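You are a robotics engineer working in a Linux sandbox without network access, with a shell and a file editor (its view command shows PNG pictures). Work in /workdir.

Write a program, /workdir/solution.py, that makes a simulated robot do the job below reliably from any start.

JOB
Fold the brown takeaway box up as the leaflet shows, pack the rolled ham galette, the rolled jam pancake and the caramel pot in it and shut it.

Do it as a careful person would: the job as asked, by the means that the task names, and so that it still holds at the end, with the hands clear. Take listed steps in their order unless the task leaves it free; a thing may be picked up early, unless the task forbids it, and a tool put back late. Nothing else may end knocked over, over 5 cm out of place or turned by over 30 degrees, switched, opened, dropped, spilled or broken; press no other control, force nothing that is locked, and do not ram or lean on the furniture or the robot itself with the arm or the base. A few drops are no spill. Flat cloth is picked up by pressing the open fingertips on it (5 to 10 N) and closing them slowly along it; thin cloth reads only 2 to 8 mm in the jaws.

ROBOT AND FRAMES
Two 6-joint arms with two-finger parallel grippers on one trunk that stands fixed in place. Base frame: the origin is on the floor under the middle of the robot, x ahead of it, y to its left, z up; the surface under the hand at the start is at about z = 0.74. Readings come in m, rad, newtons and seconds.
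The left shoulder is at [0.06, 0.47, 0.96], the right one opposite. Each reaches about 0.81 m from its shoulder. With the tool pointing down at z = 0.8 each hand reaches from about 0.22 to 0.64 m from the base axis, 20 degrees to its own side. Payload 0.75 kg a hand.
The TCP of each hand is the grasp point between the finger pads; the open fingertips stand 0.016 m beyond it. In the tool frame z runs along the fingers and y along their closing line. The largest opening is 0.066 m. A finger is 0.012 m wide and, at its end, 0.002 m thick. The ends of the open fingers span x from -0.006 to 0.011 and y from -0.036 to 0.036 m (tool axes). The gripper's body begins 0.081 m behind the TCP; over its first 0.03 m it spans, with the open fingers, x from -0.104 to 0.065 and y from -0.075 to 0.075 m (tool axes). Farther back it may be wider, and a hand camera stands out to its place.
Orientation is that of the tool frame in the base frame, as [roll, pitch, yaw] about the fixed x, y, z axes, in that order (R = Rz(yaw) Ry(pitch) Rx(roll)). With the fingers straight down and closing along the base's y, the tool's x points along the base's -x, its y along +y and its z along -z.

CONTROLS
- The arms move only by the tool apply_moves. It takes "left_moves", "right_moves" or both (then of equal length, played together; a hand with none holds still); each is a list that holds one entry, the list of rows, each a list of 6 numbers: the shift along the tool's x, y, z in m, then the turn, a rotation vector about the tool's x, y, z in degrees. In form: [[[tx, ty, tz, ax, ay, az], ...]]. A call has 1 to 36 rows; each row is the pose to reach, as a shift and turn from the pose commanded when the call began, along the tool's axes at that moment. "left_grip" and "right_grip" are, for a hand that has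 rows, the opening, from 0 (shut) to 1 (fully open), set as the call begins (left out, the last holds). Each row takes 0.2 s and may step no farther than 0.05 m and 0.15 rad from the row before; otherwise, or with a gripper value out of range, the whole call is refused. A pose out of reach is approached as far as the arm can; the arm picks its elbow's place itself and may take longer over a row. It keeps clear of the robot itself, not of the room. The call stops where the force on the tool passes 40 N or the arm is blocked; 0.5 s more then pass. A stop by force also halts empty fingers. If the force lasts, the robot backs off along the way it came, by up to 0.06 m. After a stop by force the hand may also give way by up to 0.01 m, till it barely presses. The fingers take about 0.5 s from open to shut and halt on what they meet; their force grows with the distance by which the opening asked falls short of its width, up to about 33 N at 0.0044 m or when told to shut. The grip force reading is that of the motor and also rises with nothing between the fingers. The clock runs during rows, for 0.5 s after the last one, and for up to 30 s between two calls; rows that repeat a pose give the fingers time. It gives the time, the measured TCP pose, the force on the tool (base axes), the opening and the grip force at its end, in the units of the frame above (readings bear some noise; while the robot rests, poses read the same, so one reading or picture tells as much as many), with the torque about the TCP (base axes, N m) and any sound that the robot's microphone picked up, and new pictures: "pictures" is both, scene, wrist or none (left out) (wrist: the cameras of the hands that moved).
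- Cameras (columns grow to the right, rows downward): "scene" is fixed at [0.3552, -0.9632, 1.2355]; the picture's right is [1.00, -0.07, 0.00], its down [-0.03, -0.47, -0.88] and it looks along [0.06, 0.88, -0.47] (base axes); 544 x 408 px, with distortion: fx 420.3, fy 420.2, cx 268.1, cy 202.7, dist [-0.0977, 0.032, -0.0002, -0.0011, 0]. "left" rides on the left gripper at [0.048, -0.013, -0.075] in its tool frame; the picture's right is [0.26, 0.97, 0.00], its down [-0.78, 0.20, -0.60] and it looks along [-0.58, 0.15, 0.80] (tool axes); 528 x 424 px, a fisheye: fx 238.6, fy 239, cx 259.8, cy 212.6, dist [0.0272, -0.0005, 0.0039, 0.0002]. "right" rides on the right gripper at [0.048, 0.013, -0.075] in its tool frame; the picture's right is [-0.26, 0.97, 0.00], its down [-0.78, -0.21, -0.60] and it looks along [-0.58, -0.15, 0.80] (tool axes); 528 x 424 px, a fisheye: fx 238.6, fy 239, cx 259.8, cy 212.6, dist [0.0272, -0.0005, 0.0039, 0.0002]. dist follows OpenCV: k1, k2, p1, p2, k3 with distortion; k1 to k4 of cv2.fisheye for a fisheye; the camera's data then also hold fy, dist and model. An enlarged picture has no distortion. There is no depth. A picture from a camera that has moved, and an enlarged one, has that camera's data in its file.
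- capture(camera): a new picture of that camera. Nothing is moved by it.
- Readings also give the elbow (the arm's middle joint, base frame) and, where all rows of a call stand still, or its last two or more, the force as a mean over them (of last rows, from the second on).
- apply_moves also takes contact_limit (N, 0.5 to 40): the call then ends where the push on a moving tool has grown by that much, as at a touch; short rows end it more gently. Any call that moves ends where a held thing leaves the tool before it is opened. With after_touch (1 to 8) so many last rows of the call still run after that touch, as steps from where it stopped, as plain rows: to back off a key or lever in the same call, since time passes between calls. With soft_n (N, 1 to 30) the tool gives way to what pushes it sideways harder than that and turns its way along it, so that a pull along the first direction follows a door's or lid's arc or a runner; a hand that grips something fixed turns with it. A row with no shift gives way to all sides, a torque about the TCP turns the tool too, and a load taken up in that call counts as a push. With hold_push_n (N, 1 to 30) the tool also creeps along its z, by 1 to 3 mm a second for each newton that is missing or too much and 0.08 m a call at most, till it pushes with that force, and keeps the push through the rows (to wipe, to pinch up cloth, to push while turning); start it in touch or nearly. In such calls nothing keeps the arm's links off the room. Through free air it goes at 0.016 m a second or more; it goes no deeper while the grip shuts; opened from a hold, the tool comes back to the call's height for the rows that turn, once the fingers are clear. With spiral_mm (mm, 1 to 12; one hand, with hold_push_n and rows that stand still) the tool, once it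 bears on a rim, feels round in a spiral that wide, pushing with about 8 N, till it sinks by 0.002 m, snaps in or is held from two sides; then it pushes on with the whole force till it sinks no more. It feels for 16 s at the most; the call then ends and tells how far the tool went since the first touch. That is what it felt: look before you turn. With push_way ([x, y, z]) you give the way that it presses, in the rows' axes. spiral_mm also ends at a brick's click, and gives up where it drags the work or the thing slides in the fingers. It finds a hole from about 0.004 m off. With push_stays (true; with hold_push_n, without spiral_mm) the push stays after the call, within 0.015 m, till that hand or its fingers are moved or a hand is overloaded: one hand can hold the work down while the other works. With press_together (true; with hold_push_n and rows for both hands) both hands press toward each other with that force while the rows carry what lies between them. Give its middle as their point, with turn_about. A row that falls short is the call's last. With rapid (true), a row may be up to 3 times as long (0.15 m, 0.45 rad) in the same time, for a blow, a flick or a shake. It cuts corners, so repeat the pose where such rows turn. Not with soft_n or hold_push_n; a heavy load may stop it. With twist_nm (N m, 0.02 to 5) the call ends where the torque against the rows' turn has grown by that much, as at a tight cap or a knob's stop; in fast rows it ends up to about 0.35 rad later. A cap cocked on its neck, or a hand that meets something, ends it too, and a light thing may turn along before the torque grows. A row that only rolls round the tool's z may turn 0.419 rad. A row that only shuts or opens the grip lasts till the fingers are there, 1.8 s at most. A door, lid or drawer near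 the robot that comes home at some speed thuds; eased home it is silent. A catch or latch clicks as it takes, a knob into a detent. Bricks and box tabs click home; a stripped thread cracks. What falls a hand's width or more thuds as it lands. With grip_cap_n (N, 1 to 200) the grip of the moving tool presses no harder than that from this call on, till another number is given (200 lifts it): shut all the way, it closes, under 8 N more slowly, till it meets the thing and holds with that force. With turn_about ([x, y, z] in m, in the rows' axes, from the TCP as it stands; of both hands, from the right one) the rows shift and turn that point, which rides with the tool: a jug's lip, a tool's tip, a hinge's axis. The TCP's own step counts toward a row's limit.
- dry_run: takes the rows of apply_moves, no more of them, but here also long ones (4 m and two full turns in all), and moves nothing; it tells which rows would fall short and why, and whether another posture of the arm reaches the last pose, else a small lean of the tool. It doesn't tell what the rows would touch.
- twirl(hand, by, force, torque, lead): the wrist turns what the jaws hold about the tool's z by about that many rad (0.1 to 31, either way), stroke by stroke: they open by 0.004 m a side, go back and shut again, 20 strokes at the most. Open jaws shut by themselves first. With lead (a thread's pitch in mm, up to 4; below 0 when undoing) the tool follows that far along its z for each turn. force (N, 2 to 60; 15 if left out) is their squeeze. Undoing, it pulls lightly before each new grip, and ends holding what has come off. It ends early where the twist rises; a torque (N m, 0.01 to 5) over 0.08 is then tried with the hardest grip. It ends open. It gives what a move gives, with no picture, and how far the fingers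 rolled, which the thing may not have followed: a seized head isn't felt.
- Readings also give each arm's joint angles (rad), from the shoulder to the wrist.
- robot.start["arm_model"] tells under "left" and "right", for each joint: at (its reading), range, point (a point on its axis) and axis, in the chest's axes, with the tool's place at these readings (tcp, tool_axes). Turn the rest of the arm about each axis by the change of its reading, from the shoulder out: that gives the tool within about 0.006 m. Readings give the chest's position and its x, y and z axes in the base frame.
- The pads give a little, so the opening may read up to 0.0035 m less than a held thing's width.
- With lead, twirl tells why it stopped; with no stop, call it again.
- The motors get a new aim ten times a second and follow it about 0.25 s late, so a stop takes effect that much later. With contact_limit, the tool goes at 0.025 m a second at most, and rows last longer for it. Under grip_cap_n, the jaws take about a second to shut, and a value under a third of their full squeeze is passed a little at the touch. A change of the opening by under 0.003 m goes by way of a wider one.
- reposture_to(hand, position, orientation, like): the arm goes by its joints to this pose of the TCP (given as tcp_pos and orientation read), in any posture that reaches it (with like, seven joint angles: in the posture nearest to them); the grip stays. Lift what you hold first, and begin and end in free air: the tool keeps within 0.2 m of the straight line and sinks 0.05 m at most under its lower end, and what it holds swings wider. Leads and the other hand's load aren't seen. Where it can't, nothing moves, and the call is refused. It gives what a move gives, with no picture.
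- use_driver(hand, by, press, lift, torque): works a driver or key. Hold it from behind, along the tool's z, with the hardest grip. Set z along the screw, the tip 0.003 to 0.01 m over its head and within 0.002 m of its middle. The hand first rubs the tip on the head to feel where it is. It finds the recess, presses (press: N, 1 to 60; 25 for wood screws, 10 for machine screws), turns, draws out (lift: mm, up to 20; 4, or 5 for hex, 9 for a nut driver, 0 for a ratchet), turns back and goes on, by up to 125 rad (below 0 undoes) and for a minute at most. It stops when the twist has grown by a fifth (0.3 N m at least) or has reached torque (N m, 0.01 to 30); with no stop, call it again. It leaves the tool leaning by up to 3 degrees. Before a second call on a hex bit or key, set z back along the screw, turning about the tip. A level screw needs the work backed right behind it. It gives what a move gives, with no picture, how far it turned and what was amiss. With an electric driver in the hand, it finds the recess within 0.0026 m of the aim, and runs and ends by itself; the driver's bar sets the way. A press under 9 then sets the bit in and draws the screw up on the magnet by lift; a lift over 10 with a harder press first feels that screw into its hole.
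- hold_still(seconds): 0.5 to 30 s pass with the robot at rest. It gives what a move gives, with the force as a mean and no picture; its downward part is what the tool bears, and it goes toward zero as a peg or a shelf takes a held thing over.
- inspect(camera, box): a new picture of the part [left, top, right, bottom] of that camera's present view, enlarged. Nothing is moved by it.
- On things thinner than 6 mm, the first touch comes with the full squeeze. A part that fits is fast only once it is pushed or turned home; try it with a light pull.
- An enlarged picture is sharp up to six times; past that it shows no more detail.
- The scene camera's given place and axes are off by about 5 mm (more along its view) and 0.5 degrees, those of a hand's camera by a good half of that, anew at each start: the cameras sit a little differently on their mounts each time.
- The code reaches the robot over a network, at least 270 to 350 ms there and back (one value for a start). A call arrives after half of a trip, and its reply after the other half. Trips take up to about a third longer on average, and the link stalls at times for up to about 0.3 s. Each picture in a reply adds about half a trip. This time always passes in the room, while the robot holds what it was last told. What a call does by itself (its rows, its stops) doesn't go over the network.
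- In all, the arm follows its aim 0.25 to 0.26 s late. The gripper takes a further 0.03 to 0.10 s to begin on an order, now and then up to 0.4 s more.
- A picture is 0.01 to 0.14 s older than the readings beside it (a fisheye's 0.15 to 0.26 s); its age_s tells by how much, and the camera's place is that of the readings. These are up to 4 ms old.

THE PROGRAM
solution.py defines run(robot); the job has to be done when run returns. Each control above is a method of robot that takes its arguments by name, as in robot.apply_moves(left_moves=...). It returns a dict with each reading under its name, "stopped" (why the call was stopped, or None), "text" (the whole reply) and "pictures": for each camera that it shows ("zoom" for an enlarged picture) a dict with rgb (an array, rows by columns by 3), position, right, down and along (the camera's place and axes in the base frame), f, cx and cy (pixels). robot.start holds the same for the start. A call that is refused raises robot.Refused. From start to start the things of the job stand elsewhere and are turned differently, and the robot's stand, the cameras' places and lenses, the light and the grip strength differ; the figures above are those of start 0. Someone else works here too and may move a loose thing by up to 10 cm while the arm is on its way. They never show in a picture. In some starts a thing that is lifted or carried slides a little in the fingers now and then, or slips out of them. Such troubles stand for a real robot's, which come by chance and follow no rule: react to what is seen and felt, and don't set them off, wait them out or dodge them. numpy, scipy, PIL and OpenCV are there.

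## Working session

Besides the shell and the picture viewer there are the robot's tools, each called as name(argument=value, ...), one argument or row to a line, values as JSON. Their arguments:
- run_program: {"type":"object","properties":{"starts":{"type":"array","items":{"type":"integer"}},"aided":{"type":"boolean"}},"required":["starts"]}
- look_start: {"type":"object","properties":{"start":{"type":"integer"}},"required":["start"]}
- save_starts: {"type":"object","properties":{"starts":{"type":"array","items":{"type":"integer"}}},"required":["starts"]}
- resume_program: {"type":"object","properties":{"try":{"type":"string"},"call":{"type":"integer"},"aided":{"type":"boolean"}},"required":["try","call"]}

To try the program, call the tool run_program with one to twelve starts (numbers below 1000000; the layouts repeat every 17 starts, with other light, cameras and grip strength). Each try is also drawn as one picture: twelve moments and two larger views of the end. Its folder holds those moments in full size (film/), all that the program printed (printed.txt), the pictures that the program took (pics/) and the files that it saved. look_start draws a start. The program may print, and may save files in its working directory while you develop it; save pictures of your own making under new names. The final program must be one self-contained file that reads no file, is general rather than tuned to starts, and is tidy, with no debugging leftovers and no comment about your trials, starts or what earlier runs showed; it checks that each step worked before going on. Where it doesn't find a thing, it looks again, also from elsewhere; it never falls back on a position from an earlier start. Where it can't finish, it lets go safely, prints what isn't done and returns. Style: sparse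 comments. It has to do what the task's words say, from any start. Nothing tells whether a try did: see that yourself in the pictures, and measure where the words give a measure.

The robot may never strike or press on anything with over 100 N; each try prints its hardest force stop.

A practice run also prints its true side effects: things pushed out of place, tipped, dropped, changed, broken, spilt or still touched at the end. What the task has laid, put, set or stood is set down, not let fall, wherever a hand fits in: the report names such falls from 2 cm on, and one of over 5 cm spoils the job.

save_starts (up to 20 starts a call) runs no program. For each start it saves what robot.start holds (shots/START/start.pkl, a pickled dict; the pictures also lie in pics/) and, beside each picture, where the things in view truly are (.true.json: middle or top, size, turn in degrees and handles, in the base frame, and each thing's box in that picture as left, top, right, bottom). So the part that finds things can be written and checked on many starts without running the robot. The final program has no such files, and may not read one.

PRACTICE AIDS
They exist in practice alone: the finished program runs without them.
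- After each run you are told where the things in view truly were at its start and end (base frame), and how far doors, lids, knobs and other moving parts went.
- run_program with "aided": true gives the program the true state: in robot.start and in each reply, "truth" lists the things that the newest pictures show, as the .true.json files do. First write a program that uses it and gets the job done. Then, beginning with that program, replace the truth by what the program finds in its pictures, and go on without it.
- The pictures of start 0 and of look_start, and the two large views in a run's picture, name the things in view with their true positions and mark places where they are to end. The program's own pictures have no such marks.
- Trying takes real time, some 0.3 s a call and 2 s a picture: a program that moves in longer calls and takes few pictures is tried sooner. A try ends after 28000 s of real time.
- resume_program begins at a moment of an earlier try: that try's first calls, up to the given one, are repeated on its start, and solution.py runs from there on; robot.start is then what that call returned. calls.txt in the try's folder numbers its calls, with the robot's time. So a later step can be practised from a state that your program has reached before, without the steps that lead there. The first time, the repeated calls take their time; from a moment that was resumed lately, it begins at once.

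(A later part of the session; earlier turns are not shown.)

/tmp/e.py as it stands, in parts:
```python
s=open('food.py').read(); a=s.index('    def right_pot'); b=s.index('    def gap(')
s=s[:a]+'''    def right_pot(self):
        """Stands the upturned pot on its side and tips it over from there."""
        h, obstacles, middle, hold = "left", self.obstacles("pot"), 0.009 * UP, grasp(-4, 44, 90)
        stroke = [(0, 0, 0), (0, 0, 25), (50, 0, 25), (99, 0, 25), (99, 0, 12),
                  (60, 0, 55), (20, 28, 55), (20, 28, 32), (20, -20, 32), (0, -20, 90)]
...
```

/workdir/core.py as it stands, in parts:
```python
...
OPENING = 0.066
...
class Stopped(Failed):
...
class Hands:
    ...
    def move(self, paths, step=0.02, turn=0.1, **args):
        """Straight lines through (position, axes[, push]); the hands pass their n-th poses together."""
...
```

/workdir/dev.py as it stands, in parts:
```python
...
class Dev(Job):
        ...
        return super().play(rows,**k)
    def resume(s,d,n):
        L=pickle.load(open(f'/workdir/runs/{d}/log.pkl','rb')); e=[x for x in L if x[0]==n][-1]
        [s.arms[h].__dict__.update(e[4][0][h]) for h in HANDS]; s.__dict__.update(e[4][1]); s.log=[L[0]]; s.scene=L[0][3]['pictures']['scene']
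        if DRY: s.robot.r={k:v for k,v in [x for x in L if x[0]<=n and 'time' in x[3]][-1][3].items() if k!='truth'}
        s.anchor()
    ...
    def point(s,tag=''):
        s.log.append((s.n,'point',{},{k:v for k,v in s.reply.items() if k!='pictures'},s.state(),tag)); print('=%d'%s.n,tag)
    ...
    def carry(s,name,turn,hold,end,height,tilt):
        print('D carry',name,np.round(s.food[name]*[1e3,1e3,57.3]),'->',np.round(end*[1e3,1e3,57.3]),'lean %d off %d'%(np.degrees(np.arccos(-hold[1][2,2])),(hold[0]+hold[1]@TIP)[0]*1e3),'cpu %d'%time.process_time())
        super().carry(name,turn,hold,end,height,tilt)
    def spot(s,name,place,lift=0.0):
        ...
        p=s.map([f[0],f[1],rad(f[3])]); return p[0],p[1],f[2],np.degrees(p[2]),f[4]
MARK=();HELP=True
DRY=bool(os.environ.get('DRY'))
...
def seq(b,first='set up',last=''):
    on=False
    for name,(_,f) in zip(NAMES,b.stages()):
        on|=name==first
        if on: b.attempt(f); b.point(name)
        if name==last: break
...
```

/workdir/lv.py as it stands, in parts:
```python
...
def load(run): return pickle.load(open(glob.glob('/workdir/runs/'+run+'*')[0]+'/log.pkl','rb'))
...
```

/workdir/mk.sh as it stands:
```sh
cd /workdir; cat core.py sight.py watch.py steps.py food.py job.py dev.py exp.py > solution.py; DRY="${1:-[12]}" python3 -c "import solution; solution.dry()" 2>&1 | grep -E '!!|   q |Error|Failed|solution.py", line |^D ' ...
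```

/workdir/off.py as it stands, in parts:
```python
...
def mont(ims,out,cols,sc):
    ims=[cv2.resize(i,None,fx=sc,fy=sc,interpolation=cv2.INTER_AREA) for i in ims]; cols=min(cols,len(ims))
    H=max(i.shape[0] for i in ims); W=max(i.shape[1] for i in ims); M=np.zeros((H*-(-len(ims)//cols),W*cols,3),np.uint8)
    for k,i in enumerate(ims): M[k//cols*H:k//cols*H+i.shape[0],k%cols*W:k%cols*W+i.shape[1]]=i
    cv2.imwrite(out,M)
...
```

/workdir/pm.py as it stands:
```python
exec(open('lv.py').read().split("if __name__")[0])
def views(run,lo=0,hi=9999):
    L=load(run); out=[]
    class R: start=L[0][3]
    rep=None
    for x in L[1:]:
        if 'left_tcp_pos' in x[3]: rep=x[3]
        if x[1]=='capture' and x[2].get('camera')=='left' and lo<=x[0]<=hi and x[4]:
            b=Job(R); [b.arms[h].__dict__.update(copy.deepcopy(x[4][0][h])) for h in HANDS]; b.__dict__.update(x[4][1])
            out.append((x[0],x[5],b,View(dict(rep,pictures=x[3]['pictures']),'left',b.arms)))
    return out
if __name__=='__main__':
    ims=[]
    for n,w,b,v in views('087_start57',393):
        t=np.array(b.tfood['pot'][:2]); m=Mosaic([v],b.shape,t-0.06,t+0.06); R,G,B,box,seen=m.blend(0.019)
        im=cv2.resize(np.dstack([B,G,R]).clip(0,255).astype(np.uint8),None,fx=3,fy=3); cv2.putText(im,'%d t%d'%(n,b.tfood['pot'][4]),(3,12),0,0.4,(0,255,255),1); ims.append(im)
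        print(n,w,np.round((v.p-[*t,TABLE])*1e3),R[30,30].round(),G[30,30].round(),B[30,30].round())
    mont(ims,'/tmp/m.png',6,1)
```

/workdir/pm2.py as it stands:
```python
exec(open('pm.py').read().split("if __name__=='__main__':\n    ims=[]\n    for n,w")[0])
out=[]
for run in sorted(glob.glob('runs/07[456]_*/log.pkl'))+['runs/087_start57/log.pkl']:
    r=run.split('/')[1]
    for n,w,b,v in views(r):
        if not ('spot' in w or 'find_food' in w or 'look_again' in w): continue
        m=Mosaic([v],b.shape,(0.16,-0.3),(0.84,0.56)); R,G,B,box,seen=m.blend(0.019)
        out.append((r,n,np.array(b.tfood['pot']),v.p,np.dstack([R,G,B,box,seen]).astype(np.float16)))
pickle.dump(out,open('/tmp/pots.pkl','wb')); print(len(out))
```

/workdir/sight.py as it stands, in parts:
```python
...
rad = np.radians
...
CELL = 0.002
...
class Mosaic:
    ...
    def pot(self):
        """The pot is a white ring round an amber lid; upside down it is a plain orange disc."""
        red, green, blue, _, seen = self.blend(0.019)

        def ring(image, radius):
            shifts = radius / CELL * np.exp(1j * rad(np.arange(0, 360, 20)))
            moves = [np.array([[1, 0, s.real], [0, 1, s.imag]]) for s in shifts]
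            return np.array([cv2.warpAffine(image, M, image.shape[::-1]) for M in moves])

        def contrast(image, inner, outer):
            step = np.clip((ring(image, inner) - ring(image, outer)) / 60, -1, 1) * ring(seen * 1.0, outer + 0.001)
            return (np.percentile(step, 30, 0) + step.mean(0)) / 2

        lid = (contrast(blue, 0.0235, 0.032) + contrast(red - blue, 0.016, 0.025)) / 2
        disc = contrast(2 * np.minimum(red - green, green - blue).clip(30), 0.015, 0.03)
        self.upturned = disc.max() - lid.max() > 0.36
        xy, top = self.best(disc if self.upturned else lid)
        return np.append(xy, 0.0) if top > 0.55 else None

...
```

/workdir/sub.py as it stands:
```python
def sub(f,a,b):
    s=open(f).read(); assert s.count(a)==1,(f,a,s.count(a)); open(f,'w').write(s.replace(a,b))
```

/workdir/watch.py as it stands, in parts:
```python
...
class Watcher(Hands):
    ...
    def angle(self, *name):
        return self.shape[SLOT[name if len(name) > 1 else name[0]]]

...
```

View /tmp/m.png

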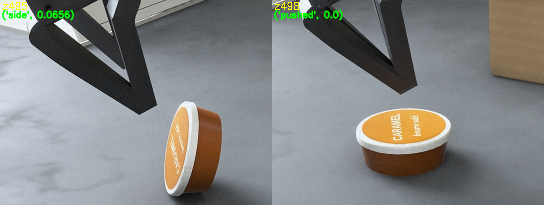

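```bash
cd /workdir && sed -i "s#+\['runs/087_start57/log.pkl'\]#+['runs/087_start57/log.pkl','runs/090_start57/log.pkl']#" pm2.py && python3 pm2.py && cat > pm4.py <<'E'
exec(open('off.py').read())
D=pickle.load(open('/tmp/pots.pkl','rb'))
xy=np.moveaxis(np.mgrid[0.16:0.84:CELL,-0.3:0.56:CELL],0,-1)
def ring(image, radius):
    shifts = radius / CELL * np.exp(1j * rad(np.arange(0, 360, 20)))
    moves = [np.array([[1, 0, s.real], [0, 1, s.imag]]) for s in shifts]
    return np.array([cv2.warpAffine(image, M, image.shape[::-1]) for M in moves])
ims=[]
for r,n,t,p,L in D:
    if not r.startswith('090') or t[4]<10: continue
    red,green,blue,box,seen=np.moveaxis(L.astype(np.float32),-1,0)
    step=lambda im,a,b: np.clip((ring(im,a)-ring(im,b))/60,-1,1)*ring(seen,b+0.001)
    sc=lambda s:(np.percentile(s,30,0)+s.mean(0))/2
    lid=(sc(step(blue,0.0235,0.032))+sc(step(red-blue,0.016,0.025)))/2
    car=np.minimum(red-green,green-blue)
    disc=sc(step(np.clip(car-30,0,None)*2,0.015,0.03))
    d=np.linalg.norm(xy-t[:2],axis=2); i,j=np.unravel_index(d.argmin(),d.shape)
    print(n,t[4],lid.max().round(2),disc.max().round(2),L[i,j,:3])
    im=cv2.resize(L[i-30:i+30,j-30:j+30,2::-1].clip(0,255).astype(np.uint8),None,fx=3,fy=3); cv2.putText(im,str(n),(3,12),0,0.4,(0,255,255),1); ims.append(im)
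mont(ims,'/tmp/m.png',7,0.8)
E
python3 pm4.py
```

```text
421
462 180.0 0.42 1.0 [257.   166.2  100.94]
465 180.0 0.48 1.0 [257.8  177.8  109.94]
467 180.0 0.43 0.72 [241.8  157.6  108.94]
469 180.0 0.46 1.0 [257.8  182.8  113.06]
471 180.0 0.45 0.62 [227.6  148.9  104.56]
482 74.0 0.32 0.21 [257.5 254.1 154. ]
485 74.0 0.29 0.11 [165.4   94.9   53.66]
489 74.0 0.64 0.12 [256.8 252.1 178.9]
494 74.0 0.37 0.2 [257.5 251.4 152.9]
497 74.0 0.33 0.13 [176.   100.3   55.16]
501 74.0 0.6 0.11 [256.8 246.8 168.9]
505 74.0 0.25 0.73 [257.5 165.8  58.9]
```

View /tmp/m.png

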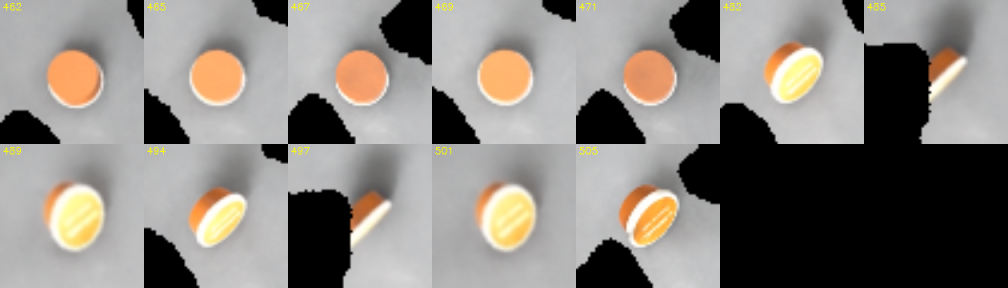

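```bash
cd /workdir && sed -i 's/car=np.minimum(red-green,green-blue)/car=np.minimum(red-green,1.7*(green-blue))-5/' pm3.py pm4.py && sed -i 's/^    if x\[2\]>170 or .*$/    if (x[2]>170 and x[7]-x[5]<0.45) or x[8]>0.4 or (x[2]<10 and x[7]-x[5]>0.2): print(x[0],x[1],np.round(x[2:],2))/' pm3.py && python3 pm3.py 2>/dev/null
```

```text
n 267 20
upright lid [-0.006  0.271  0.705  0.968] disc [0.    0.    0.307 0.983 1.   ] hue [-0.267  0.06   0.305  0.445  0.724  1.167]
false lid [0.492 0.492 0.493 0.493 0.501] false disc [0.257 0.278 0.311 0.321 0.364 0.426 0.458 0.461]
074_start24 387 [0.   0.24 0.22 0.11 0.33 0.15 0.43 0.   0.   0.  ]
075_start63 378 [  0.     1.     0.37   0.73   0.28   0.99   0.01   0.47   0.   208.  ]
076_start79 40 [0.   0.26 0.25 0.11 0.44 0.04 0.46 0.   0.   0.  ]
076_start79 43 [0.   0.05 0.28 0.   0.46 0.   0.46 0.   0.   0.  ]
087_start57 416 [180.     1.     0.31   0.56   0.17   1.     0.04   0.53   0.   257.5 ]
087_start57 428 [180.     1.     0.31   0.56   0.18   1.     0.04   0.51   0.   257.38]
087_start57 445 [180.     0.     0.4    0.     0.27   0.     0.14   0.     0.     0.  ]
```

```bash
cd /workdir && cat > /tmp/e.py <<'E'
import sys; sys.path.insert(0,'/workdir')
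from sub import sub
sub('sight.py','''        disc = contrast(2 * np.minimum(red - green, green - blue).clip(30), 0.015, 0.03)
        self.upturned = disc.max() - lid.max() > 0.36
''','''        disc = contrast(2 * np.minimum(red - green, 1.7 * (green - blue)).clip(35), 0.015, 0.03)
        self.upturned = disc.max() > max(lid.max() + 0.36, 0.7)
''')
sub('dev.py','''    def resume(s,d,n):
''','''    def move(s,paths,**k):
        if DROP and k.get('carrying') and k.get('free') and s.locked and s.current not in s.__dict__.setdefault('dropped',[]):
            s.dropped.append(s.current); path=paths['left']; n=int(np.random.default_rng(int(s.reply['time']*100)).integers(3,9)); s.point('drop %s %d'%(s.current,n))
            super().move({'left':path[:n]},**k); super().move({'left':path[n:n+1]},grip={'left':OPENING},grip_cap_n=200,wait=2); s.point('dropped')
            raise Stopped('test drop')
        return super().move(paths,**k)
    def nudge(s,name):
        s.point('D nudge '+name); super().nudge(name)
    def right_pot(s):
        s.point('D right_pot'); super().right_pot()
    def resume(s,d,n):
''')
sub('dev.py','''        super().carry(name,turn,hold,end,height,tilt)''','''        s.current=name; super().carry(name,turn,hold,end,height,tilt)''')
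sub('dev.py','MARK=();HELP=True','MARK=();HELP=True;DROP=False')
E
python3 /tmp/e.py; cat > exp.py <<'E'
MARK=(); DROP=not DRY
def go(b):
    seq(b); print("D lid",b.angle("back"),b.angle("lid"),b.clicks)
E
sh mk.sh "[12]" | tail -5; df -h /workdir | tail -1; rm -f runs/06*/log.pkl
```

```text
D carry galette [520. 210. 270.] -> [416. -34. 450.] lean 24 off -2 cpu 2
D carry pancake [425. 163. -98.] -> [314. -34.  90.] lean 7 off 0 cpu 2
D carry pot [340. 240. 300.] -> [365. -30. 540.] lean 15 off -1 cpu 3
D lid 90.0 90.0 0
D time 920
/dev/vda        252G   12G   70G  15% /
```

run_program(
  starts=[102,103,104,106,107,109,110,111],
  aided=true,
)

```text
start 102: the program ran to its end; ended at 1127 s after 515 calls; force stops 0; side effects: rolled ham galette was let fall 4 cm into its place; picture: runs/092_start102/film.png
truly, at the start (base frame, m): brown takeaway box middle [0.346, -0.168, 0.741], turned 171.0 degrees; rolled ham galette middle [0.456, 0.086, 0.752], turned -9.0 degrees; brown takeaway box inside top [0.346, -0.169, 0.743], turned 171.0 degrees; rolled jam pancake middle [0.381, 0.211, 0.752], turned 70.0 degrees; caramel pot middle [0.271, 0.222, 0.749], turned -9.0 degrees; brown takeaway box inner wall middle [0.372, 0.0, 0.741], turned to -0.0 degrees (shut 90.0, open 0.0); brown takeaway box wall top middle [0.367, -0.029, 0.741], turned to -0.0 degrees (shut 90.0, open 0.0); brown takeaway box right front ear middle [0.244, -0.041, 0.741], turned to -0.0 degrees (shut 90.0, open 0.0); brown takeaway box front wall middle [0.363, -0.058, 0.741], turned to -0.0 degrees (shut 90.0, open 0.0); brown takeaway box right side middle [0.227, -0.15, 0.741], turned to 0.0 degrees (shut 90.0, open 0.0); brown takeaway box right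 back ear middle [0.211, -0.258, 0.741], turned to 0.0 degrees (shut 90.0, open 0.0); brown takeaway box back wall middle [0.33, -0.277, 0.741], turned to -0.0 degrees (shut 90.0, open 0.0); brown takeaway box left front ear middle [0.482, -0.077, 0.741], turned to -0.0 degrees (shut 90.0, open 0.0); brown takeaway box left side middle [0.466, -0.186, 0.741], turned to 0.0 degrees (shut 90.0, open 0.0); brown takeaway box left back ear middle [0.449, -0.295, 0.741], turned to 0.0 degrees (shut 90.0, open 0.0); brown takeaway box right lid wing middle [0.205, -0.368, 0.741], turned to 0.0 degrees (shut 90.0, open 0.0)
truly, at the end (base frame, m): brown takeaway box middle [0.366, -0.025, 0.741], turned -180.0 degrees; rolled ham galette middle [0.428, -0.003, 0.783], turned 76.0 degrees; brown takeaway box inside top [0.366, -0.027, 0.743], turned -180.0 degrees; rolled jam pancake middle [0.381, 0.211, 0.752], turned 70.0 degrees; caramel pot middle [0.28, 0.257, 0.749], turned -9.0 degrees; brown takeaway box left side middle [0.46, -0.025, 0.768], turned to 89.5 degrees (shut 90.0, open 0.0); brown takeaway box left back ear middle [0.431, -0.106, 0.768], turned to 89.8 degrees (shut 90.0, open 0.0); brown takeaway box lid flap middle [0.368, -0.291, 0.873], turned to 53.2 degrees (shut 90.0, open 0.0); brown takeaway box wall top middle [0.366, 0.056, 0.794], turned to 92.0 degrees (shut 90.0, open 0.0); brown takeaway box inner wall middle [0.366, 0.052, 0.768], turned to 87.2 degrees (shut 90.0, open 0.0); brown takeaway box front wall middle [0.365, 0.059, 0.768], turned to 89.5 degrees (shut 90.0, open 0.0); brown takeaway box back wall middle [0.367, -0.133, 0.754], turned to 27.9 degrees (shut 90.0, open 0.0); brown takeaway box lid middle [0.367, -0.223,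 0.809], turned to 4.6 degrees (shut 90.0, open 0.0); brown takeaway box right lid wing middle [0.279, -0.215, 0.828], turned to 92.6 degrees (shut 90.0, open 0.0); brown takeaway box left lid wing middle [0.455, -0.214, 0.828], turned to 93.8 degrees (shut 90.0, open 0.0); brown takeaway box right back ear middle [0.302, -0.106, 0.768], turned to 90.4 degrees (shut 90.0, open 0.0)
truly, parts that move: brown takeaway box inner wall turns from 90 (shut) to 0 (open) degrees: -0 at the start, -0 to 108.9 on the way, 87.2 at the end; brown takeaway box wall top turns from 90 (shut) to 0 (open) degrees: -0 at the start, -0 to 96.9 on the way, 92 at the end; brown takeaway box right front ear turns from 90 (shut) to 0 (open) degrees: -0 at the start, -0 to 163 on the way, 89.6 at the end; brown takeaway box front wall turns from 90 (shut) to 0 (open) degrees: -0 at the start, -0 to 90.6 on the way, 89.5 at the end; brown takeaway box right side turns from 90 (shut) to 0 (open) degrees: 0 at the start, 0 to 130.4 on the way, 89.5 at the end; brown takeaway box right back ear turns from 90 (shut) to 0 (open) degrees: 0 at the start, -0.7 to 172 on the way, 90.4 at the end; brown takeaway box back wall turns from 90 (shut) to 0 (open) degrees: -0 at the start, -0.3 to 27.9 on the way, 27.9 at the end; brown takeaway box left front ear turns from 90 (shut) to 0 (open) degrees: -0 at the start, -2.2 to 132.8 on the way, 89.6 at the end

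start 103: the program ran to its end; ended at 1098 s after 495 calls; force stops 0; side effects: none; picture: runs/092_start103/film.png
truly, at the start (base frame, m): brown takeaway box middle [0.379, -0.057, 0.741], turned -148.0 degrees; rolled ham galette middle [0.552, 0.289, 0.752], turned 124.0 degrees; brown takeaway box inside top [0.38, -0.058, 0.743], turned -148.0 degrees; rolled jam pancake middle [0.321, 0.334, 0.752], turned 142.0 degrees; caramel pot middle [0.342, 0.217, 0.749], turned -123.0 degrees; brown takeaway box front wall middle [0.32, 0.037, 0.741], turned to -0.0 degrees (shut 90.0, open 0.0); brown takeaway box right side middle [0.277, -0.121, 0.741], turned to 0.0 degrees (shut 90.0, open 0.0); brown takeaway box wall top middle [0.304, 0.062, 0.741], turned to -0.0 degrees (shut 90.0, open 0.0); brown takeaway box right front ear middle [0.218, -0.028, 0.741], turned to -0.0 degrees (shut 90.0, open 0.0); brown takeaway box back wall middle [0.438, -0.15, 0.741], turned to -0.0 degrees (shut 90.0, open 0.0); brown takeaway box left side middle [0.481, 0.008, 0.741], turned to 0.0 degrees (shut 90.0, open 0.0); brown takeaway box inner wall middle [0.288, 0.087, 0.741], turned to -0.0 degrees (shut 90.0, open 0.0); brown takeaway box left front ear middle [0.422, 0.101, 0.741], turned to -0.0 degrees (shut 90.0, open 0.0); brown takeaway box right back ear middle [0.336, -0.214, 0.741], turned to 0.0 degrees (shut 90.0, open 0.0); brown takeaway box left back ear middle [0.54, -0.085, 0.741], turned to 0.0 degrees (shut 90.0, open 0.0); brown takeaway box lid middle [0.494, -0.24, 0.741], turned to 0.0 degrees (shut 90.0, open 0.0)
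truly, at the end (base frame, m): brown takeaway box right front ear middle [0.31, 0.048, 0.768], turned to 89.6 degrees (shut 90.0, open 0.0); brown takeaway box wall top middle [0.375, 0.049, 0.795], turned to 89.7 degrees (shut 90.0, open 0.0); brown takeaway box right lid wing middle [0.285, -0.035, 0.771], turned to 88.1 degrees (shut 90.0, open 0.0); brown takeaway box lid middle [0.375, -0.037, 0.792], turned to 92.0 degrees (shut 90.0, open 0.0); brown takeaway box right side middle [0.281, -0.033, 0.768], turned to 89.4 degrees (shut 90.0, open 0.0); brown takeaway box inner wall middle [0.375, 0.045, 0.768], turned to 90.1 degrees (shut 90.0, open 0.0); brown takeaway box lid flap middle [0.375, 0.042, 0.767], turned to 87.6 degrees (shut 90.0, open 0.0); brown takeaway box front wall middle [0.375, 0.052, 0.768], turned to 89.5 degrees (shut 90.0, open 0.0); brown takeaway box right back ear middle [0.311, -0.113, 0.768], turned to 89.6 degrees (shut 90.0, open 0.0); brown takeaway box back wall middle [0.376, -0.116, 0.768], turned to 90.0 degrees (shut 90.0, open 0.0); brown takeaway box left side middle [0.47, -0.031, 0.768], turned to 89.4 degrees (shut 90.0, open 0.0); box leaflet middle [0.741, -0.185, 0.873], turned -84.0 degrees
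truly, parts that move: brown takeaway box front wall turns from 90 (shut) to 0 (open) degrees: -0 at the start, -0 to 90.7 on the way, 89.5 at the end; brown takeaway box right side turns from 90 (shut) to 0 (open) degrees: 0 at the start, 0 to 130.9 on the way, 89.4 at the end; brown takeaway box wall top turns from 90 (shut) to 0 (open) degrees: -0 at the start, -0 to 96.5 on the way, 89.7 at the end; brown takeaway box right front ear turns from 90 (shut) to 0 (open) degrees: -0 at the start, -0 to 162.2 on the way, 89.6 at the end; brown takeaway box back wall turns from 90 (shut) to 0 (open) degrees: -0 at the start, -1 to 90.5 on the way, 90 at the end; brown takeaway box left side turns from 90 (shut) to 0 (open) degrees: 0 at the start, 0 to 135.8 on the way, 89.4 at the end; brown takeaway box inner wall turns from 90 (shut) to 0 (open) degrees: -0 at the start, -0 to 109.1 on the way, 90.1 at the end; brown takeaway box left front ear turns from 90 (shut) to 0 (open) degrees: -0 at the start, -2.1 to 135.1 on the way, 89.6 at the end

start 104: the program ran to its end; ended at 1094 s after 502 calls; force stops 0; side effects: none; picture: runs/092_start104/film.png
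truly, at the start (base frame, m): brown takeaway box middle [0.387, -0.111, 0.741], turned 173.0 degrees; rolled ham galette middle [0.627, 0.096, 0.752], turned -46.0 degrees; brown takeaway box inside top [0.386, -0.112, 0.743], turned 173.0 degrees; rolled jam pancake middle [0.46, 0.162, 0.752], turned 18.0 degrees; caramel pot middle [0.311, 0.138, 0.749], turned 36.0 degrees; brown takeaway box back wall middle [0.373, -0.22, 0.741], turned to -0.0 degrees (shut 90.0, open 0.0); brown takeaway box right back ear middle [0.253, -0.205, 0.741], turned to 0.0 degrees (shut 90.0, open 0.0); brown takeaway box right side middle [0.267, -0.095, 0.741], turned to -0.0 degrees (shut 90.0, open 0.0); brown takeaway box left back ear middle [0.492, -0.235, 0.741], turned to 0.0 degrees (shut 90.0, open 0.0); brown takeaway box lid middle [0.359, -0.325, 0.741], turned to 0.0 degrees (shut 90.0, open 0.0); brown takeaway box left side middle [0.506, -0.126, 0.741], turned to 0.0 degrees (shut 90.0, open 0.0); brown takeaway box right lid wing middle [0.25, -0.315, 0.741], turned to 0.0 degrees (shut 90.0, open 0.0); brown takeaway box inner wall middle [0.408, 0.058, 0.741], turned to -0.0 degrees (shut 90.0, open 0.0); brown takeaway box front wall middle [0.401, -0.001, 0.741], turned to -0.0 degrees (shut 90.0, open 0.0); brown takeaway box left lid wing middle [0.468, -0.342, 0.741], turned to 0.0 degrees (shut 90.0, open 0.0); brown takeaway box wall top middle [0.404, 0.029, 0.741], turned to -0.0 degrees (shut 90.0, open 0.0)
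truly, at the end (base frame, m): brown takeaway box middle [0.376, -0.04, 0.741], turned -179.0 degrees; brown takeaway box wall top middle [0.374, 0.041, 0.795], turned to 89.5 degrees (shut 90.0, open 0.0); brown takeaway box right front ear middle [0.309, 0.04, 0.768], turned to 89.6 degrees (shut 90.0, open 0.0); brown takeaway box right lid wing middle [0.288, -0.044, 0.771], turned to 95.1 degrees (shut 90.0, open 0.0); brown takeaway box lid middle [0.376, -0.045, 0.792], turned to 92.1 degrees (shut 90.0, open 0.0); brown takeaway box right side middle [0.281, -0.041, 0.768], turned to 89.5 degrees (shut 90.0, open 0.0); brown takeaway box inner wall middle [0.374, 0.038, 0.768], turned to 91.0 degrees (shut 90.0, open 0.0); brown takeaway box lid flap middle [0.374, 0.035, 0.767], turned to 86.7 degrees (shut 90.0, open 0.0); brown takeaway box front wall middle [0.374, 0.045, 0.768], turned to 89.5 degrees (shut 90.0, open 0.0); brown takeaway box right back ear middle [0.312, -0.122, 0.768], turned to 89.6 degrees (shut 90.0, open 0.0); brown takeaway box back wall middle [0.377, -0.124, 0.768], turned to 90.0 degrees (shut 90.0, open 0.0); brown takeaway box left side middle [0.47, -0.038, 0.768], turned to 89.5 degrees (shut 90.0, open 0.0); box leaflet middle [0.716, -0.375, 0.873], turned -95.0 degrees
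truly, parts that move: brown takeaway box back wall turns from 90 (shut) to 0 (open) degrees: -0 at the start, -0.7 to 90.5 on the way, 90 at the end; brown takeaway box right back ear turns from 90 (shut) to 0 (open) degrees: 0 at the start, -0.3 to 172 on the way, 89.6 at the end; brown takeaway box right side turns from 90 (shut) to 0 (open) degrees: -0 at the start, -0 to 130.1 on the way, 89.5 at the end; brown takeaway box left back ear turns from 90 (shut) to 0 (open) degrees: 0 at the start, -2.1 to 172 on the way, 89.6 at the end; brown takeaway box lid turns from 90 (shut) to 0 (open) degrees: 0 at the start, -3.3 to 92.1 on the way, 92.1 at the end; brown takeaway box left side turns from 90 (shut) to 0 (open) degrees: 0 at the start, 0 to 135.6 on the way, 89.5 at the end; brown takeaway box right lid wing turns from 90 (shut) to 0 (open) degrees: 0 at the start, -0.4 to 172 on the way, 95.1 at the end; brown takeaway box inner wall turns from 90 (shut) to 0 (open) degrees: -0 at the start, -0 to 109.2 on the way, 91 at the end

start 106: the program ran to its end; ended at 812 s after 376 calls; force stops 0; side effects: order crepe was dropped, not set down; picture: runs/092_start106/film.png
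truly, at the start (base frame, m): brown takeaway box middle [0.443, -0.17, 0.741], turned -175.0 degrees; rolled ham galette middle [0.573, 0.129, 0.752], turned -94.0 degrees; brown takeaway box inside top [0.443, -0.172, 0.743], turned -175.0 degrees; rolled jam pancake middle [0.423, 0.247, 0.752], turned 57.0 degrees; caramel pot middle [0.321, 0.147, 0.749], turned 75.0 degrees; brown takeaway box right side middle [0.323, -0.182, 0.741], turned to 0.0 degrees (shut 90.0, open 0.0); brown takeaway box right back ear middle [0.334, -0.291, 0.741], turned to 0.0 degrees (shut 90.0, open 0.0); brown takeaway box right front ear middle [0.313, -0.072, 0.741], turned to -0.0 degrees (shut 90.0, open 0.0); brown takeaway box back wall middle [0.454, -0.281, 0.741], turned to -0.0 degrees (shut 90.0, open 0.0); brown takeaway box front wall middle [0.433, -0.06, 0.741], turned to -0.0 degrees (shut 90.0, open 0.0); brown takeaway box wall top middle [0.43, -0.03, 0.741], turned to -0.0 degrees (shut 90.0, open 0.0); brown takeaway box inner wall middle [0.427, -0.001, 0.741], turned to -0.0 degrees (shut 90.0, open 0.0); brown takeaway box left side middle [0.563, -0.159, 0.741], turned to 0.0 degrees (shut 90.0, open 0.0); brown takeaway box right lid wing middle [0.354, -0.399, 0.741], turned to 0.0 degrees (shut 90.0, open 0.0); brown takeaway box left back ear middle [0.573, -0.269, 0.741], turned to 0.0 degrees (shut 90.0, open 0.0); brown takeaway box lid middle [0.463, -0.386, 0.741], turned to 0.0 degrees (shut 90.0, open 0.0)
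truly, at the end (base frame, m): brown takeaway box middle [0.363, -0.025, 0.741], turned -180.0 degrees; rolled ham galette middle [0.412, -0.029, 0.755], turned -91.0 degrees; brown takeaway box inside top [0.363, -0.027, 0.743], turned -180.0 degrees; rolled jam pancake middle [0.259, 0.173, 0.752], turned 98.0 degrees; caramel pot middle [0.37, 0.12, 0.749], turned 74.0 degrees; brown takeaway box lid flap middle [0.364, -0.293, 0.871], turned to 52.7 degrees (shut 90.0, open 0.0); brown takeaway box lid middle [0.364, -0.224, 0.807], turned to 6.1 degrees (shut 90.0, open 0.0); brown takeaway box right lid wing middle [0.276, -0.216, 0.826], turned to 93.5 degrees (shut 90.0, open 0.0); brown takeaway box left lid wing middle [0.452, -0.215, 0.826], turned to 95.0 degrees (shut 90.0, open 0.0); brown takeaway box wall top middle [0.362, 0.056, 0.794], turned to 91.7 degrees (shut 90.0, open 0.0); brown takeaway box front wall middle [0.362, 0.059, 0.768], turned to 89.5 degrees (shut 90.0, open 0.0); brown takeaway box inner wall middle [0.362, 0.052, 0.768], turned to 87.6 degrees (shut 90.0, open 0.0); brown takeaway box back wall middle [0.363, -0.133, 0.753], turned to 26.2 degrees (shut 90.0, open 0.0); brown takeaway box right back ear middle [0.298, -0.107, 0.768], turned to 90.0 degrees (shut 90.0, open 0.0); brown takeaway box left back ear middle [0.428, -0.106, 0.768], turned to 89.6 degrees (shut 90.0, open 0.0); brown takeaway box left side middle [0.457, -0.025, 0.768], turned to 89.4 degrees (shut 90.0, open 0.0)
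truly, parts that move: brown takeaway box right side turns from 90 (shut) to 0 (open) degrees: 0 at the start, 0 to 130.4 on the way, 89.5 at the end; brown takeaway box right back ear turns from 90 (shut) to 0 (open) degrees: 0 at the start, -1.8 to 172 on the way, 90 at the end; brown takeaway box right front ear turns from 90 (shut) to 0 (open) degrees: -0 at the start, -0 to 164.5 on the way, 89.6 at the end; brown takeaway box back wall turns from 90 (shut) to 0 (open) degrees: -0 at the start, -0.7 to 26.2 on the way, 26.2 at the end; brown takeaway box front wall turns from 90 (shut) to 0 (open) degrees: -0 at the start, -0 to 90.6 on the way, 89.5 at the end; brown takeaway box wall top turns from 90 (shut) to 0 (open) degrees: -0 at the start, -0 to 97 on the way, 91.7 at the end; brown takeaway box inner wall turns from 90 (shut) to 0 (open) degrees: -0 at the start, -0 to 109.1 on the way, 87.6 at the end; brown takeaway box left side turns from 90 (shut) to 0 (open) degrees: 0 at the start, 0 to 136.8 on the way, 89.4 at the end

start 107: the program ran to its end; ended at 1066 s after 506 calls; force stops 0; side effects: rolled jam pancake was let fall 2 cm into its place; picture: runs/092_start107/film.png
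truly, at the start (base frame, m): brown takeaway box middle [0.444, -0.089, 0.741], turned -168.0 degrees; rolled ham galette middle [0.623, 0.237, 0.752], turned 26.0 degrees; brown takeaway box inside top [0.445, -0.091, 0.743], turned -168.0 degrees; rolled jam pancake middle [0.466, 0.3, 0.752], turned -100.0 degrees; caramel pot middle [0.355, 0.241, 0.749], turned -27.0 degrees; brown takeaway box right side middle [0.326, -0.114, 0.741], turned to 0.0 degrees (shut 90.0, open 0.0); brown takeaway box right front ear middle [0.304, -0.006, 0.741], turned to -0.0 degrees (shut 90.0, open 0.0); brown takeaway box front wall middle [0.422, 0.019, 0.741], turned to -0.0 degrees (shut 90.0, open 0.0); brown takeaway box wall top middle [0.416, 0.048, 0.741], turned to -0.0 degrees (shut 90.0, open 0.0); brown takeaway box right back ear middle [0.348, -0.221, 0.741], turned to 0.0 degrees (shut 90.0, open 0.0); brown takeaway box inner wall middle [0.41, 0.077, 0.741], turned to -0.0 degrees (shut 90.0, open 0.0); brown takeaway box back wall middle [0.467, -0.198, 0.741], turned to -0.0 degrees (shut 90.0, open 0.0); brown takeaway box left side middle [0.563, -0.065, 0.741], turned to 0.0 degrees (shut 90.0, open 0.0); brown takeaway box left front ear middle [0.541, 0.042, 0.741], turned to -0.0 degrees (shut 90.0, open 0.0); brown takeaway box right lid wing middle [0.38, -0.327, 0.741], turned to 0.0 degrees (shut 90.0, open 0.0); brown takeaway box left back ear middle [0.584, -0.173, 0.741], turned to 0.0 degrees (shut 90.0, open 0.0)
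truly, at the end (base frame, m): brown takeaway box wall top middle [0.371, 0.047, 0.795], turned to 87.1 degrees (shut 90.0, open 0.0); brown takeaway box right lid wing middle [0.284, -0.037, 0.771], turned to 95.1 degrees (shut 90.0, open 0.0); brown takeaway box lid middle [0.372, -0.039, 0.791], turned to 92.4 degrees (shut 90.0, open 0.0); brown takeaway box right side middle [0.278, -0.035, 0.768], turned to 89.5 degrees (shut 90.0, open 0.0); brown takeaway box inner wall middle [0.371, 0.043, 0.769], turned to 92.2 degrees (shut 90.0, open 0.0); brown takeaway box lid flap middle [0.372, 0.039, 0.766], turned to 87.6 degrees (shut 90.0, open 0.0); brown takeaway box front wall middle [0.371, 0.05, 0.768], turned to 89.5 degrees (shut 90.0, open 0.0); brown takeaway box right back ear middle [0.308, -0.116, 0.768], turned to 89.6 degrees (shut 90.0, open 0.0); brown takeaway box back wall middle [0.373, -0.118, 0.768], turned to 90.0 degrees (shut 90.0, open 0.0); brown takeaway box left side middle [0.466, -0.033, 0.768], turned to 89.5 degrees (shut 90.0, open 0.0); box leaflet middle [0.781, -0.17, 0.873], turned -106.0 degrees
truly, parts that move: brown takeaway box right side turns from 90 (shut) to 0 (open) degrees: 0 at the start, 0 to 130.3 on the way, 89.5 at the end; brown takeaway box right front ear turns from 90 (shut) to 0 (open) degrees: -0 at the start, -0 to 163 on the way, 89.6 at the end; brown takeaway box front wall turns from 90 (shut) to 0 (open) degrees: -0 at the start, -0 to 90.6 on the way, 89.5 at the end; brown takeaway box wall top turns from 90 (shut) to 0 (open) degrees: -0 at the start, -0 to 97.4 on the way, 87.1 at the end; brown takeaway box right back ear turns from 90 (shut) to 0 (open) degrees: 0 at the start, -1.4 to 172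 on the way, 89.6 at the end; brown takeaway box inner wall turns from 90 (shut) to 0 (open) degrees: -0 at the start, -0 to 109.6 on the way, 92.2 at the end; brown takeaway box back wall turns from 90 (shut) to 0 (open) degrees: -0 at the start, -0.4 to 90.5 on the way, 90 at the end; brown takeaway box left side turns from 90 (shut) to 0 (open) degrees: 0 at the start, 0 to 136.2 on the way, 89.5 at the end

start 109: the program ran to its end; ended at 1053 s after 523 calls; force stops 0; side effects: none; picture: runs/092_start109/film.png
truly, at the start (base frame, m): brown takeaway box middle [0.375, -0.181, 0.741], turned 164.0 degrees; rolled ham galette middle [0.536, 0.095, 0.752], turned -24.0 degrees; brown takeaway box inside top [0.375, -0.182, 0.743], turned 164.0 degrees; rolled jam pancake middle [0.369, 0.114, 0.752], turned 86.0 degrees; caramel pot middle [0.341, 0.234, 0.749], turned 78.0 degrees; brown takeaway box left back ear middle [0.46, -0.32, 0.741], turned to 0.0 degrees (shut 90.0, open 0.0); brown takeaway box left side middle [0.491, -0.215, 0.741], turned to 0.0 degrees (shut 90.0, open 0.0); brown takeaway box back wall middle [0.344, -0.287, 0.741], turned to -0.0 degrees (shut 90.0, open 0.0); brown takeaway box left lid wing middle [0.418, -0.422, 0.741], turned to 0.0 degrees (shut 90.0, open 0.0); brown takeaway box lid middle [0.314, -0.388, 0.741], turned to 0.0 degrees (shut 90.0, open 0.0); brown takeaway box left front ear middle [0.522, -0.109, 0.741], turned to -0.0 degrees (shut 90.0, open 0.0); brown takeaway box inner wall middle [0.423, -0.017, 0.741], turned to -0.0 degrees (shut 90.0, open 0.0); brown takeaway box front wall middle [0.407, -0.074, 0.741], turned to -0.0 degrees (shut 90.0, open 0.0); brown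 takeaway box right front ear middle [0.291, -0.041, 0.741], turned to -0.0 degrees (shut 90.0, open 0.0); brown takeaway box wall top middle [0.415, -0.046, 0.741], turned to -0.0 degrees (shut 90.0, open 0.0); brown takeaway box right back ear middle [0.228, -0.252, 0.741], turned to 0.0 degrees (shut 90.0, open 0.0)
truly, at the end (base frame, m): brown takeaway box middle [0.38, -0.035, 0.741], turned 180.0 degrees; brown takeaway box wall top middle [0.38, 0.046, 0.795], turned to 87.6 degrees (shut 90.0, open 0.0); brown takeaway box right front ear middle [0.315, 0.046, 0.768], turned to 89.6 degrees (shut 90.0, open 0.0); brown takeaway box right lid wing middle [0.292, -0.037, 0.771], turned to 94.1 degrees (shut 90.0, open 0.0); brown takeaway box lid middle [0.38, -0.04, 0.791], turned to 92.2 degrees (shut 90.0, open 0.0); brown takeaway box right side middle [0.286, -0.035, 0.768], turned to 89.5 degrees (shut 90.0, open 0.0); brown takeaway box inner wall middle [0.38, 0.042, 0.769], turned to 91.7 degrees (shut 90.0, open 0.0); brown takeaway box lid flap middle [0.38, 0.039, 0.766], turned to 87.9 degrees (shut 90.0, open 0.0); brown takeaway box front wall middle [0.38, 0.049, 0.768], turned to 89.5 degrees (shut 90.0, open 0.0); brown takeaway box right back ear middle [0.315, -0.116, 0.768], turned to 89.7 degrees (shut 90.0, open 0.0); brown takeaway box back wall middle [0.38, -0.119, 0.768], turned to 90.1 degrees (shut 90.0, open 0.0); brown takeaway box left side middle [0.474, -0.035, 0.768], turned to 89.5 degrees (shut 90.0, open 0.0); box leaflet middle [0.764, -0.226, 0.873], turned -94.0 degrees
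truly, parts that move: brown takeaway box left back ear turns from 90 (shut) to 0 (open) degrees: 0 at the start, -3.1 to 172 on the way, 89.7 at the end; brown takeaway box left side turns from 90 (shut) to 0 (open) degrees: 0 at the start, 0 to 136.4 on the way, 89.5 at the end; brown takeaway box back wall turns from 90 (shut) to 0 (open) degrees: -0 at the start, -0.9 to 90.5 on the way, 90.1 at the end; brown takeaway box left lid wing turns from 90 (shut) to 0 (open) degrees: 0 at the start, -1 to 172 on the way, 93.4 at the end; brown takeaway box lid turns from 90 (shut) to 0 (open) degrees: 0 at the start, -0.8 to 92.2 on the way, 92.2 at the end; brown takeaway box left front ear turns from 90 (shut) to 0 (open) degrees: -0 at the start, -3.1 to 134.6 on the way, 89.6 at the end; brown takeaway box inner wall turns from 90 (shut) to 0 (open) degrees: -0 at the start, -0 to 109.6 on the way, 91.7 at the end; brown takeaway box front wall turns from 90 (shut) to 0 (open) degrees: -0 at the start, -0 to 90.7 on the way, 89.5 at the end

start 110: the program ran to its end; ended at 803 s after 368 calls; force stops 0; side effects: order galette was dropped, not set down; rolled ham galette was let fall 4 cm into its place; picture: runs/092_start110/film.png
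truly, at the start (base frame, m): brown takeaway box middle [0.369, -0.197, 0.741], turned -162.0 degrees; rolled ham galette middle [0.509, 0.205, 0.752], turned 160.0 degrees; brown takeaway box inside top [0.37, -0.199, 0.743], turned -162.0 degrees; rolled jam pancake middle [0.381, 0.094, 0.752], turned 74.0 degrees; caramel pot middle [0.289, 0.093, 0.749], turned -62.0 degrees; brown takeaway box back wall middle [0.404, -0.303, 0.741], turned to -0.0 degrees (shut 90.0, open 0.0); brown takeaway box left side middle [0.484, -0.16, 0.741], turned to 0.0 degrees (shut 90.0, open 0.0); brown takeaway box left back ear middle [0.518, -0.265, 0.741], turned to 0.0 degrees (shut 90.0, open 0.0); brown takeaway box front wall middle [0.335, -0.092, 0.741], turned to -0.0 degrees (shut 90.0, open 0.0); brown takeaway box right side middle [0.255, -0.235, 0.741], turned to 0.0 degrees (shut 90.0, open 0.0); brown takeaway box left front ear middle [0.45, -0.055, 0.741], turned to -0.0 degrees (shut 90.0, open 0.0); brown takeaway box wall top middle [0.326, -0.064, 0.741], turned to -0.0 degrees (shut 90.0, open 0.0); brown takeaway box right back ear middle [0.289, -0.339, 0.741], turned to 0.0 degrees (shut 90.0, open 0.0); brown takeaway box lid middle [0.436, -0.403, 0.741], turned to 0.0 degrees (shut 90.0, open 0.0); brown takeaway box inner wall middle [0.317, -0.036, 0.741], turned to -0.0 degrees (shut 90.0, open 0.0); brown takeaway box left lid wing middle [0.542, -0.372, 0.741], turned to 0.0 degrees (shut 90.0, open 0.0)
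truly, at the end (base frame, m): brown takeaway box middle [0.371, -0.029, 0.741], turned -180.0 degrees; rolled ham galette middle [0.475, 0.077, 0.766], turned 158.0 degrees; brown takeaway box inside top [0.371, -0.031, 0.743], turned -180.0 degrees; rolled jam pancake middle [0.421, 0.12, 0.752], turned -1.0 degrees; caramel pot middle [0.377, 0.212, 0.749], turned -62.0 degrees; brown takeaway box left front ear middle [0.435, 0.052, 0.768], turned to 89.6 degrees (shut 90.0, open 0.0); brown takeaway box wall top middle [0.37, 0.052, 0.795], turned to 88.2 degrees (shut 90.0, open 0.0); brown takeaway box lid flap middle [0.373, -0.294, 0.875], turned to 53.0 degrees (shut 90.0, open 0.0); brown takeaway box front wall middle [0.37, 0.055, 0.768], turned to 89.5 degrees (shut 90.0, open 0.0); brown takeaway box inner wall middle [0.37, 0.048, 0.769], turned to 91.0 degrees (shut 90.0, open 0.0); brown takeaway box left side middle [0.465, -0.028, 0.768], turned to 89.1 degrees (shut 90.0, open 0.0); brown takeaway box lid middle [0.372, -0.225, 0.812], turned to -0.3 degrees (shut 90.0, open 0.0); brown takeaway box left lid wing middle [0.46, -0.216, 0.831], turned to 94.4 degrees (shut 90.0, open 0.0); brown takeaway box right lid wing middle [0.285, -0.218, 0.831], turned to 95.6 degrees (shut 90.0, open 0.0); brown takeaway box right front ear middle [0.305, 0.052, 0.768], turned to 89.6 degrees (shut 90.0, open 0.0); brown takeaway box left back ear middle [0.436, -0.109, 0.768], turned to 90.0 degrees (shut 90.0, open 0.0)
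truly, parts that move: brown takeaway box back wall turns from 90 (shut) to 0 (open) degrees: -0 at the start, -0.5 to 88.6 on the way, 32.2 at the end; brown takeaway box left side turns from 90 (shut) to 0 (open) degrees: 0 at the start, 0 to 136.9 on the way, 89.1 at the end; brown takeaway box left back ear turns from 90 (shut) to 0 (open) degrees: 0 at the start, -3.9 to 172 on the way, 90 at the end; brown takeaway box front wall turns from 90 (shut) to 0 (open) degrees: -0 at the start, -0 to 90.6 on the way, 89.5 at the end; brown takeaway box right side turns from 90 (shut) to 0 (open) degrees: 0 at the start, 0 to 129.4 on the way, 89.1 at the end; brown takeaway box left front ear turns from 90 (shut) to 0 (open) degrees: -0 at the start, -3.9 to 132.1 on the way, 89.6 at the end; brown takeaway box wall top turns from 90 (shut) to 0 (open) degrees: -0 at the start, -0 to 97.3 on the way, 88.2 at the end; brown takeaway box right back ear turns from 90 (shut) to 0 (open) degrees: 0 at the start, -1.5 to 172 on the way, 89.9 at the end

start 111: the program ran to its end; ended at 1086 s after 494 calls; force stops 0; side effects: none; picture: runs/092_start111/film.png
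truly, at the start (base frame, m): brown takeaway box middle [0.339, -0.051, 0.741], turned 178.0 degrees; rolled ham galette middle [0.557, 0.062, 0.752], turned 164.0 degrees; brown takeaway box inside top [0.339, -0.052, 0.743], turned 178.0 degrees; rolled jam pancake middle [0.38, 0.192, 0.752], turned -14.0 degrees; caramel pot middle [0.304, 0.337, 0.749], turned 57.0 degrees; brown takeaway box right side middle [0.218, -0.047, 0.741], turned to 0.0 degrees (shut 90.0, open 0.0); brown takeaway box front wall middle [0.343, 0.06, 0.741], turned to -0.0 degrees (shut 90.0, open 0.0); brown takeaway box right front ear middle [0.222, 0.063, 0.741], turned to -0.0 degrees (shut 90.0, open 0.0); brown takeaway box wall top middle [0.344, 0.09, 0.741], turned to -0.0 degrees (shut 90.0, open 0.0); brown takeaway box back wall middle [0.335, -0.161, 0.741], turned to -0.0 degrees (shut 90.0, open 0.0); brown takeaway box inner wall middle [0.344, 0.119, 0.741], turned to -0.0 degrees (shut 90.0, open 0.0); brown takeaway box right back ear middle [0.215, -0.157, 0.741], turned to 0.0 degrees (shut 90.0, open 0.0); brown takeaway box left side middle [0.46, -0.055, 0.741], turned to 0.0 degrees (shut 90.0, open 0.0); brown takeaway box left front ear middle [0.463, 0.055, 0.741], turned to -0.0 degrees (shut 90.0, open 0.0); brown takeaway box left back ear middle [0.456, -0.165, 0.741], turned to 0.0 degrees (shut 90.0, open 0.0); brown takeaway box lid middle [0.332, -0.267, 0.741], turned to 0.0 degrees (shut 90.0, open 0.0)
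truly, at the end (base frame, m): brown takeaway box middle [0.371, -0.034, 0.741], turned 179.0 degrees; brown takeaway box wall top middle [0.371, 0.047, 0.794], turned to 90.9 degrees (shut 90.0, open 0.0); brown takeaway box right front ear middle [0.306, 0.048, 0.768], turned to 89.6 degrees (shut 90.0, open 0.0); brown takeaway box right lid wing middle [0.283, -0.036, 0.771], turned to 95.4 degrees (shut 90.0, open 0.0); brown takeaway box lid middle [0.371, -0.039, 0.792], turned to 92.6 degrees (shut 90.0, open 0.0); brown takeaway box right side middle [0.276, -0.033, 0.768], turned to 89.5 degrees (shut 90.0, open 0.0); brown takeaway box lid flap middle [0.371, 0.04, 0.767], turned to 86.1 degrees (shut 90.0, open 0.0); brown takeaway box inner wall middle [0.371, 0.044, 0.768], turned to 89.6 degrees (shut 90.0, open 0.0); brown takeaway box front wall middle [0.371, 0.051, 0.768], turned to 89.5 degrees (shut 90.0, open 0.0); brown takeaway box right back ear middle [0.305, -0.114, 0.768], turned to 89.6 degrees (shut 90.0, open 0.0); brown takeaway box back wall middle [0.37, -0.118, 0.768], turned to 89.3 degrees (shut 90.0, open 0.0); brown takeaway box left side middle [0.465, -0.034, 0.768], turned to 89.5 degrees (shut 90.0, open 0.0); box leaflet middle [0.62, -0.224, 0.873], turned -91.0 degrees
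truly, parts that move: brown takeaway box right side turns from 90 (shut) to 0 (open) degrees: 0 at the start, 0 to 132.4 on the way, 89.5 at the end; brown takeaway box front wall turns from 90 (shut) to 0 (open) degrees: -0 at the start, -0 to 90.6 on the way, 89.5 at the end; brown takeaway box right front ear turns from 90 (shut) to 0 (open) degrees: -0 at the start, -0 to 162.9 on the way, 89.6 at the end; brown takeaway box wall top turns from 90 (shut) to 0 (open) degrees: -0 at the start, -0 to 96.3 on the way, 90.9 at the end; brown takeaway box back wall turns from 90 (shut) to 0 (open) degrees: -0 at the start, -0.5 to 90.5 on the way, 89.3 at the end; brown takeaway box inner wall turns from 90 (shut) to 0 (open) degrees: -0 at the start, -0 to 110 on the way, 89.6 at the end; brown takeaway box right back ear turns from 90 (shut) to 0 (open) degrees: 0 at the start, -0.9 to 172 on the way, 89.6 at the end; brown takeaway box left side turns from 90 (shut) to 0 (open) degrees: 0 at the start, 0 to 135.6 on the way, 89.5 at the end
```

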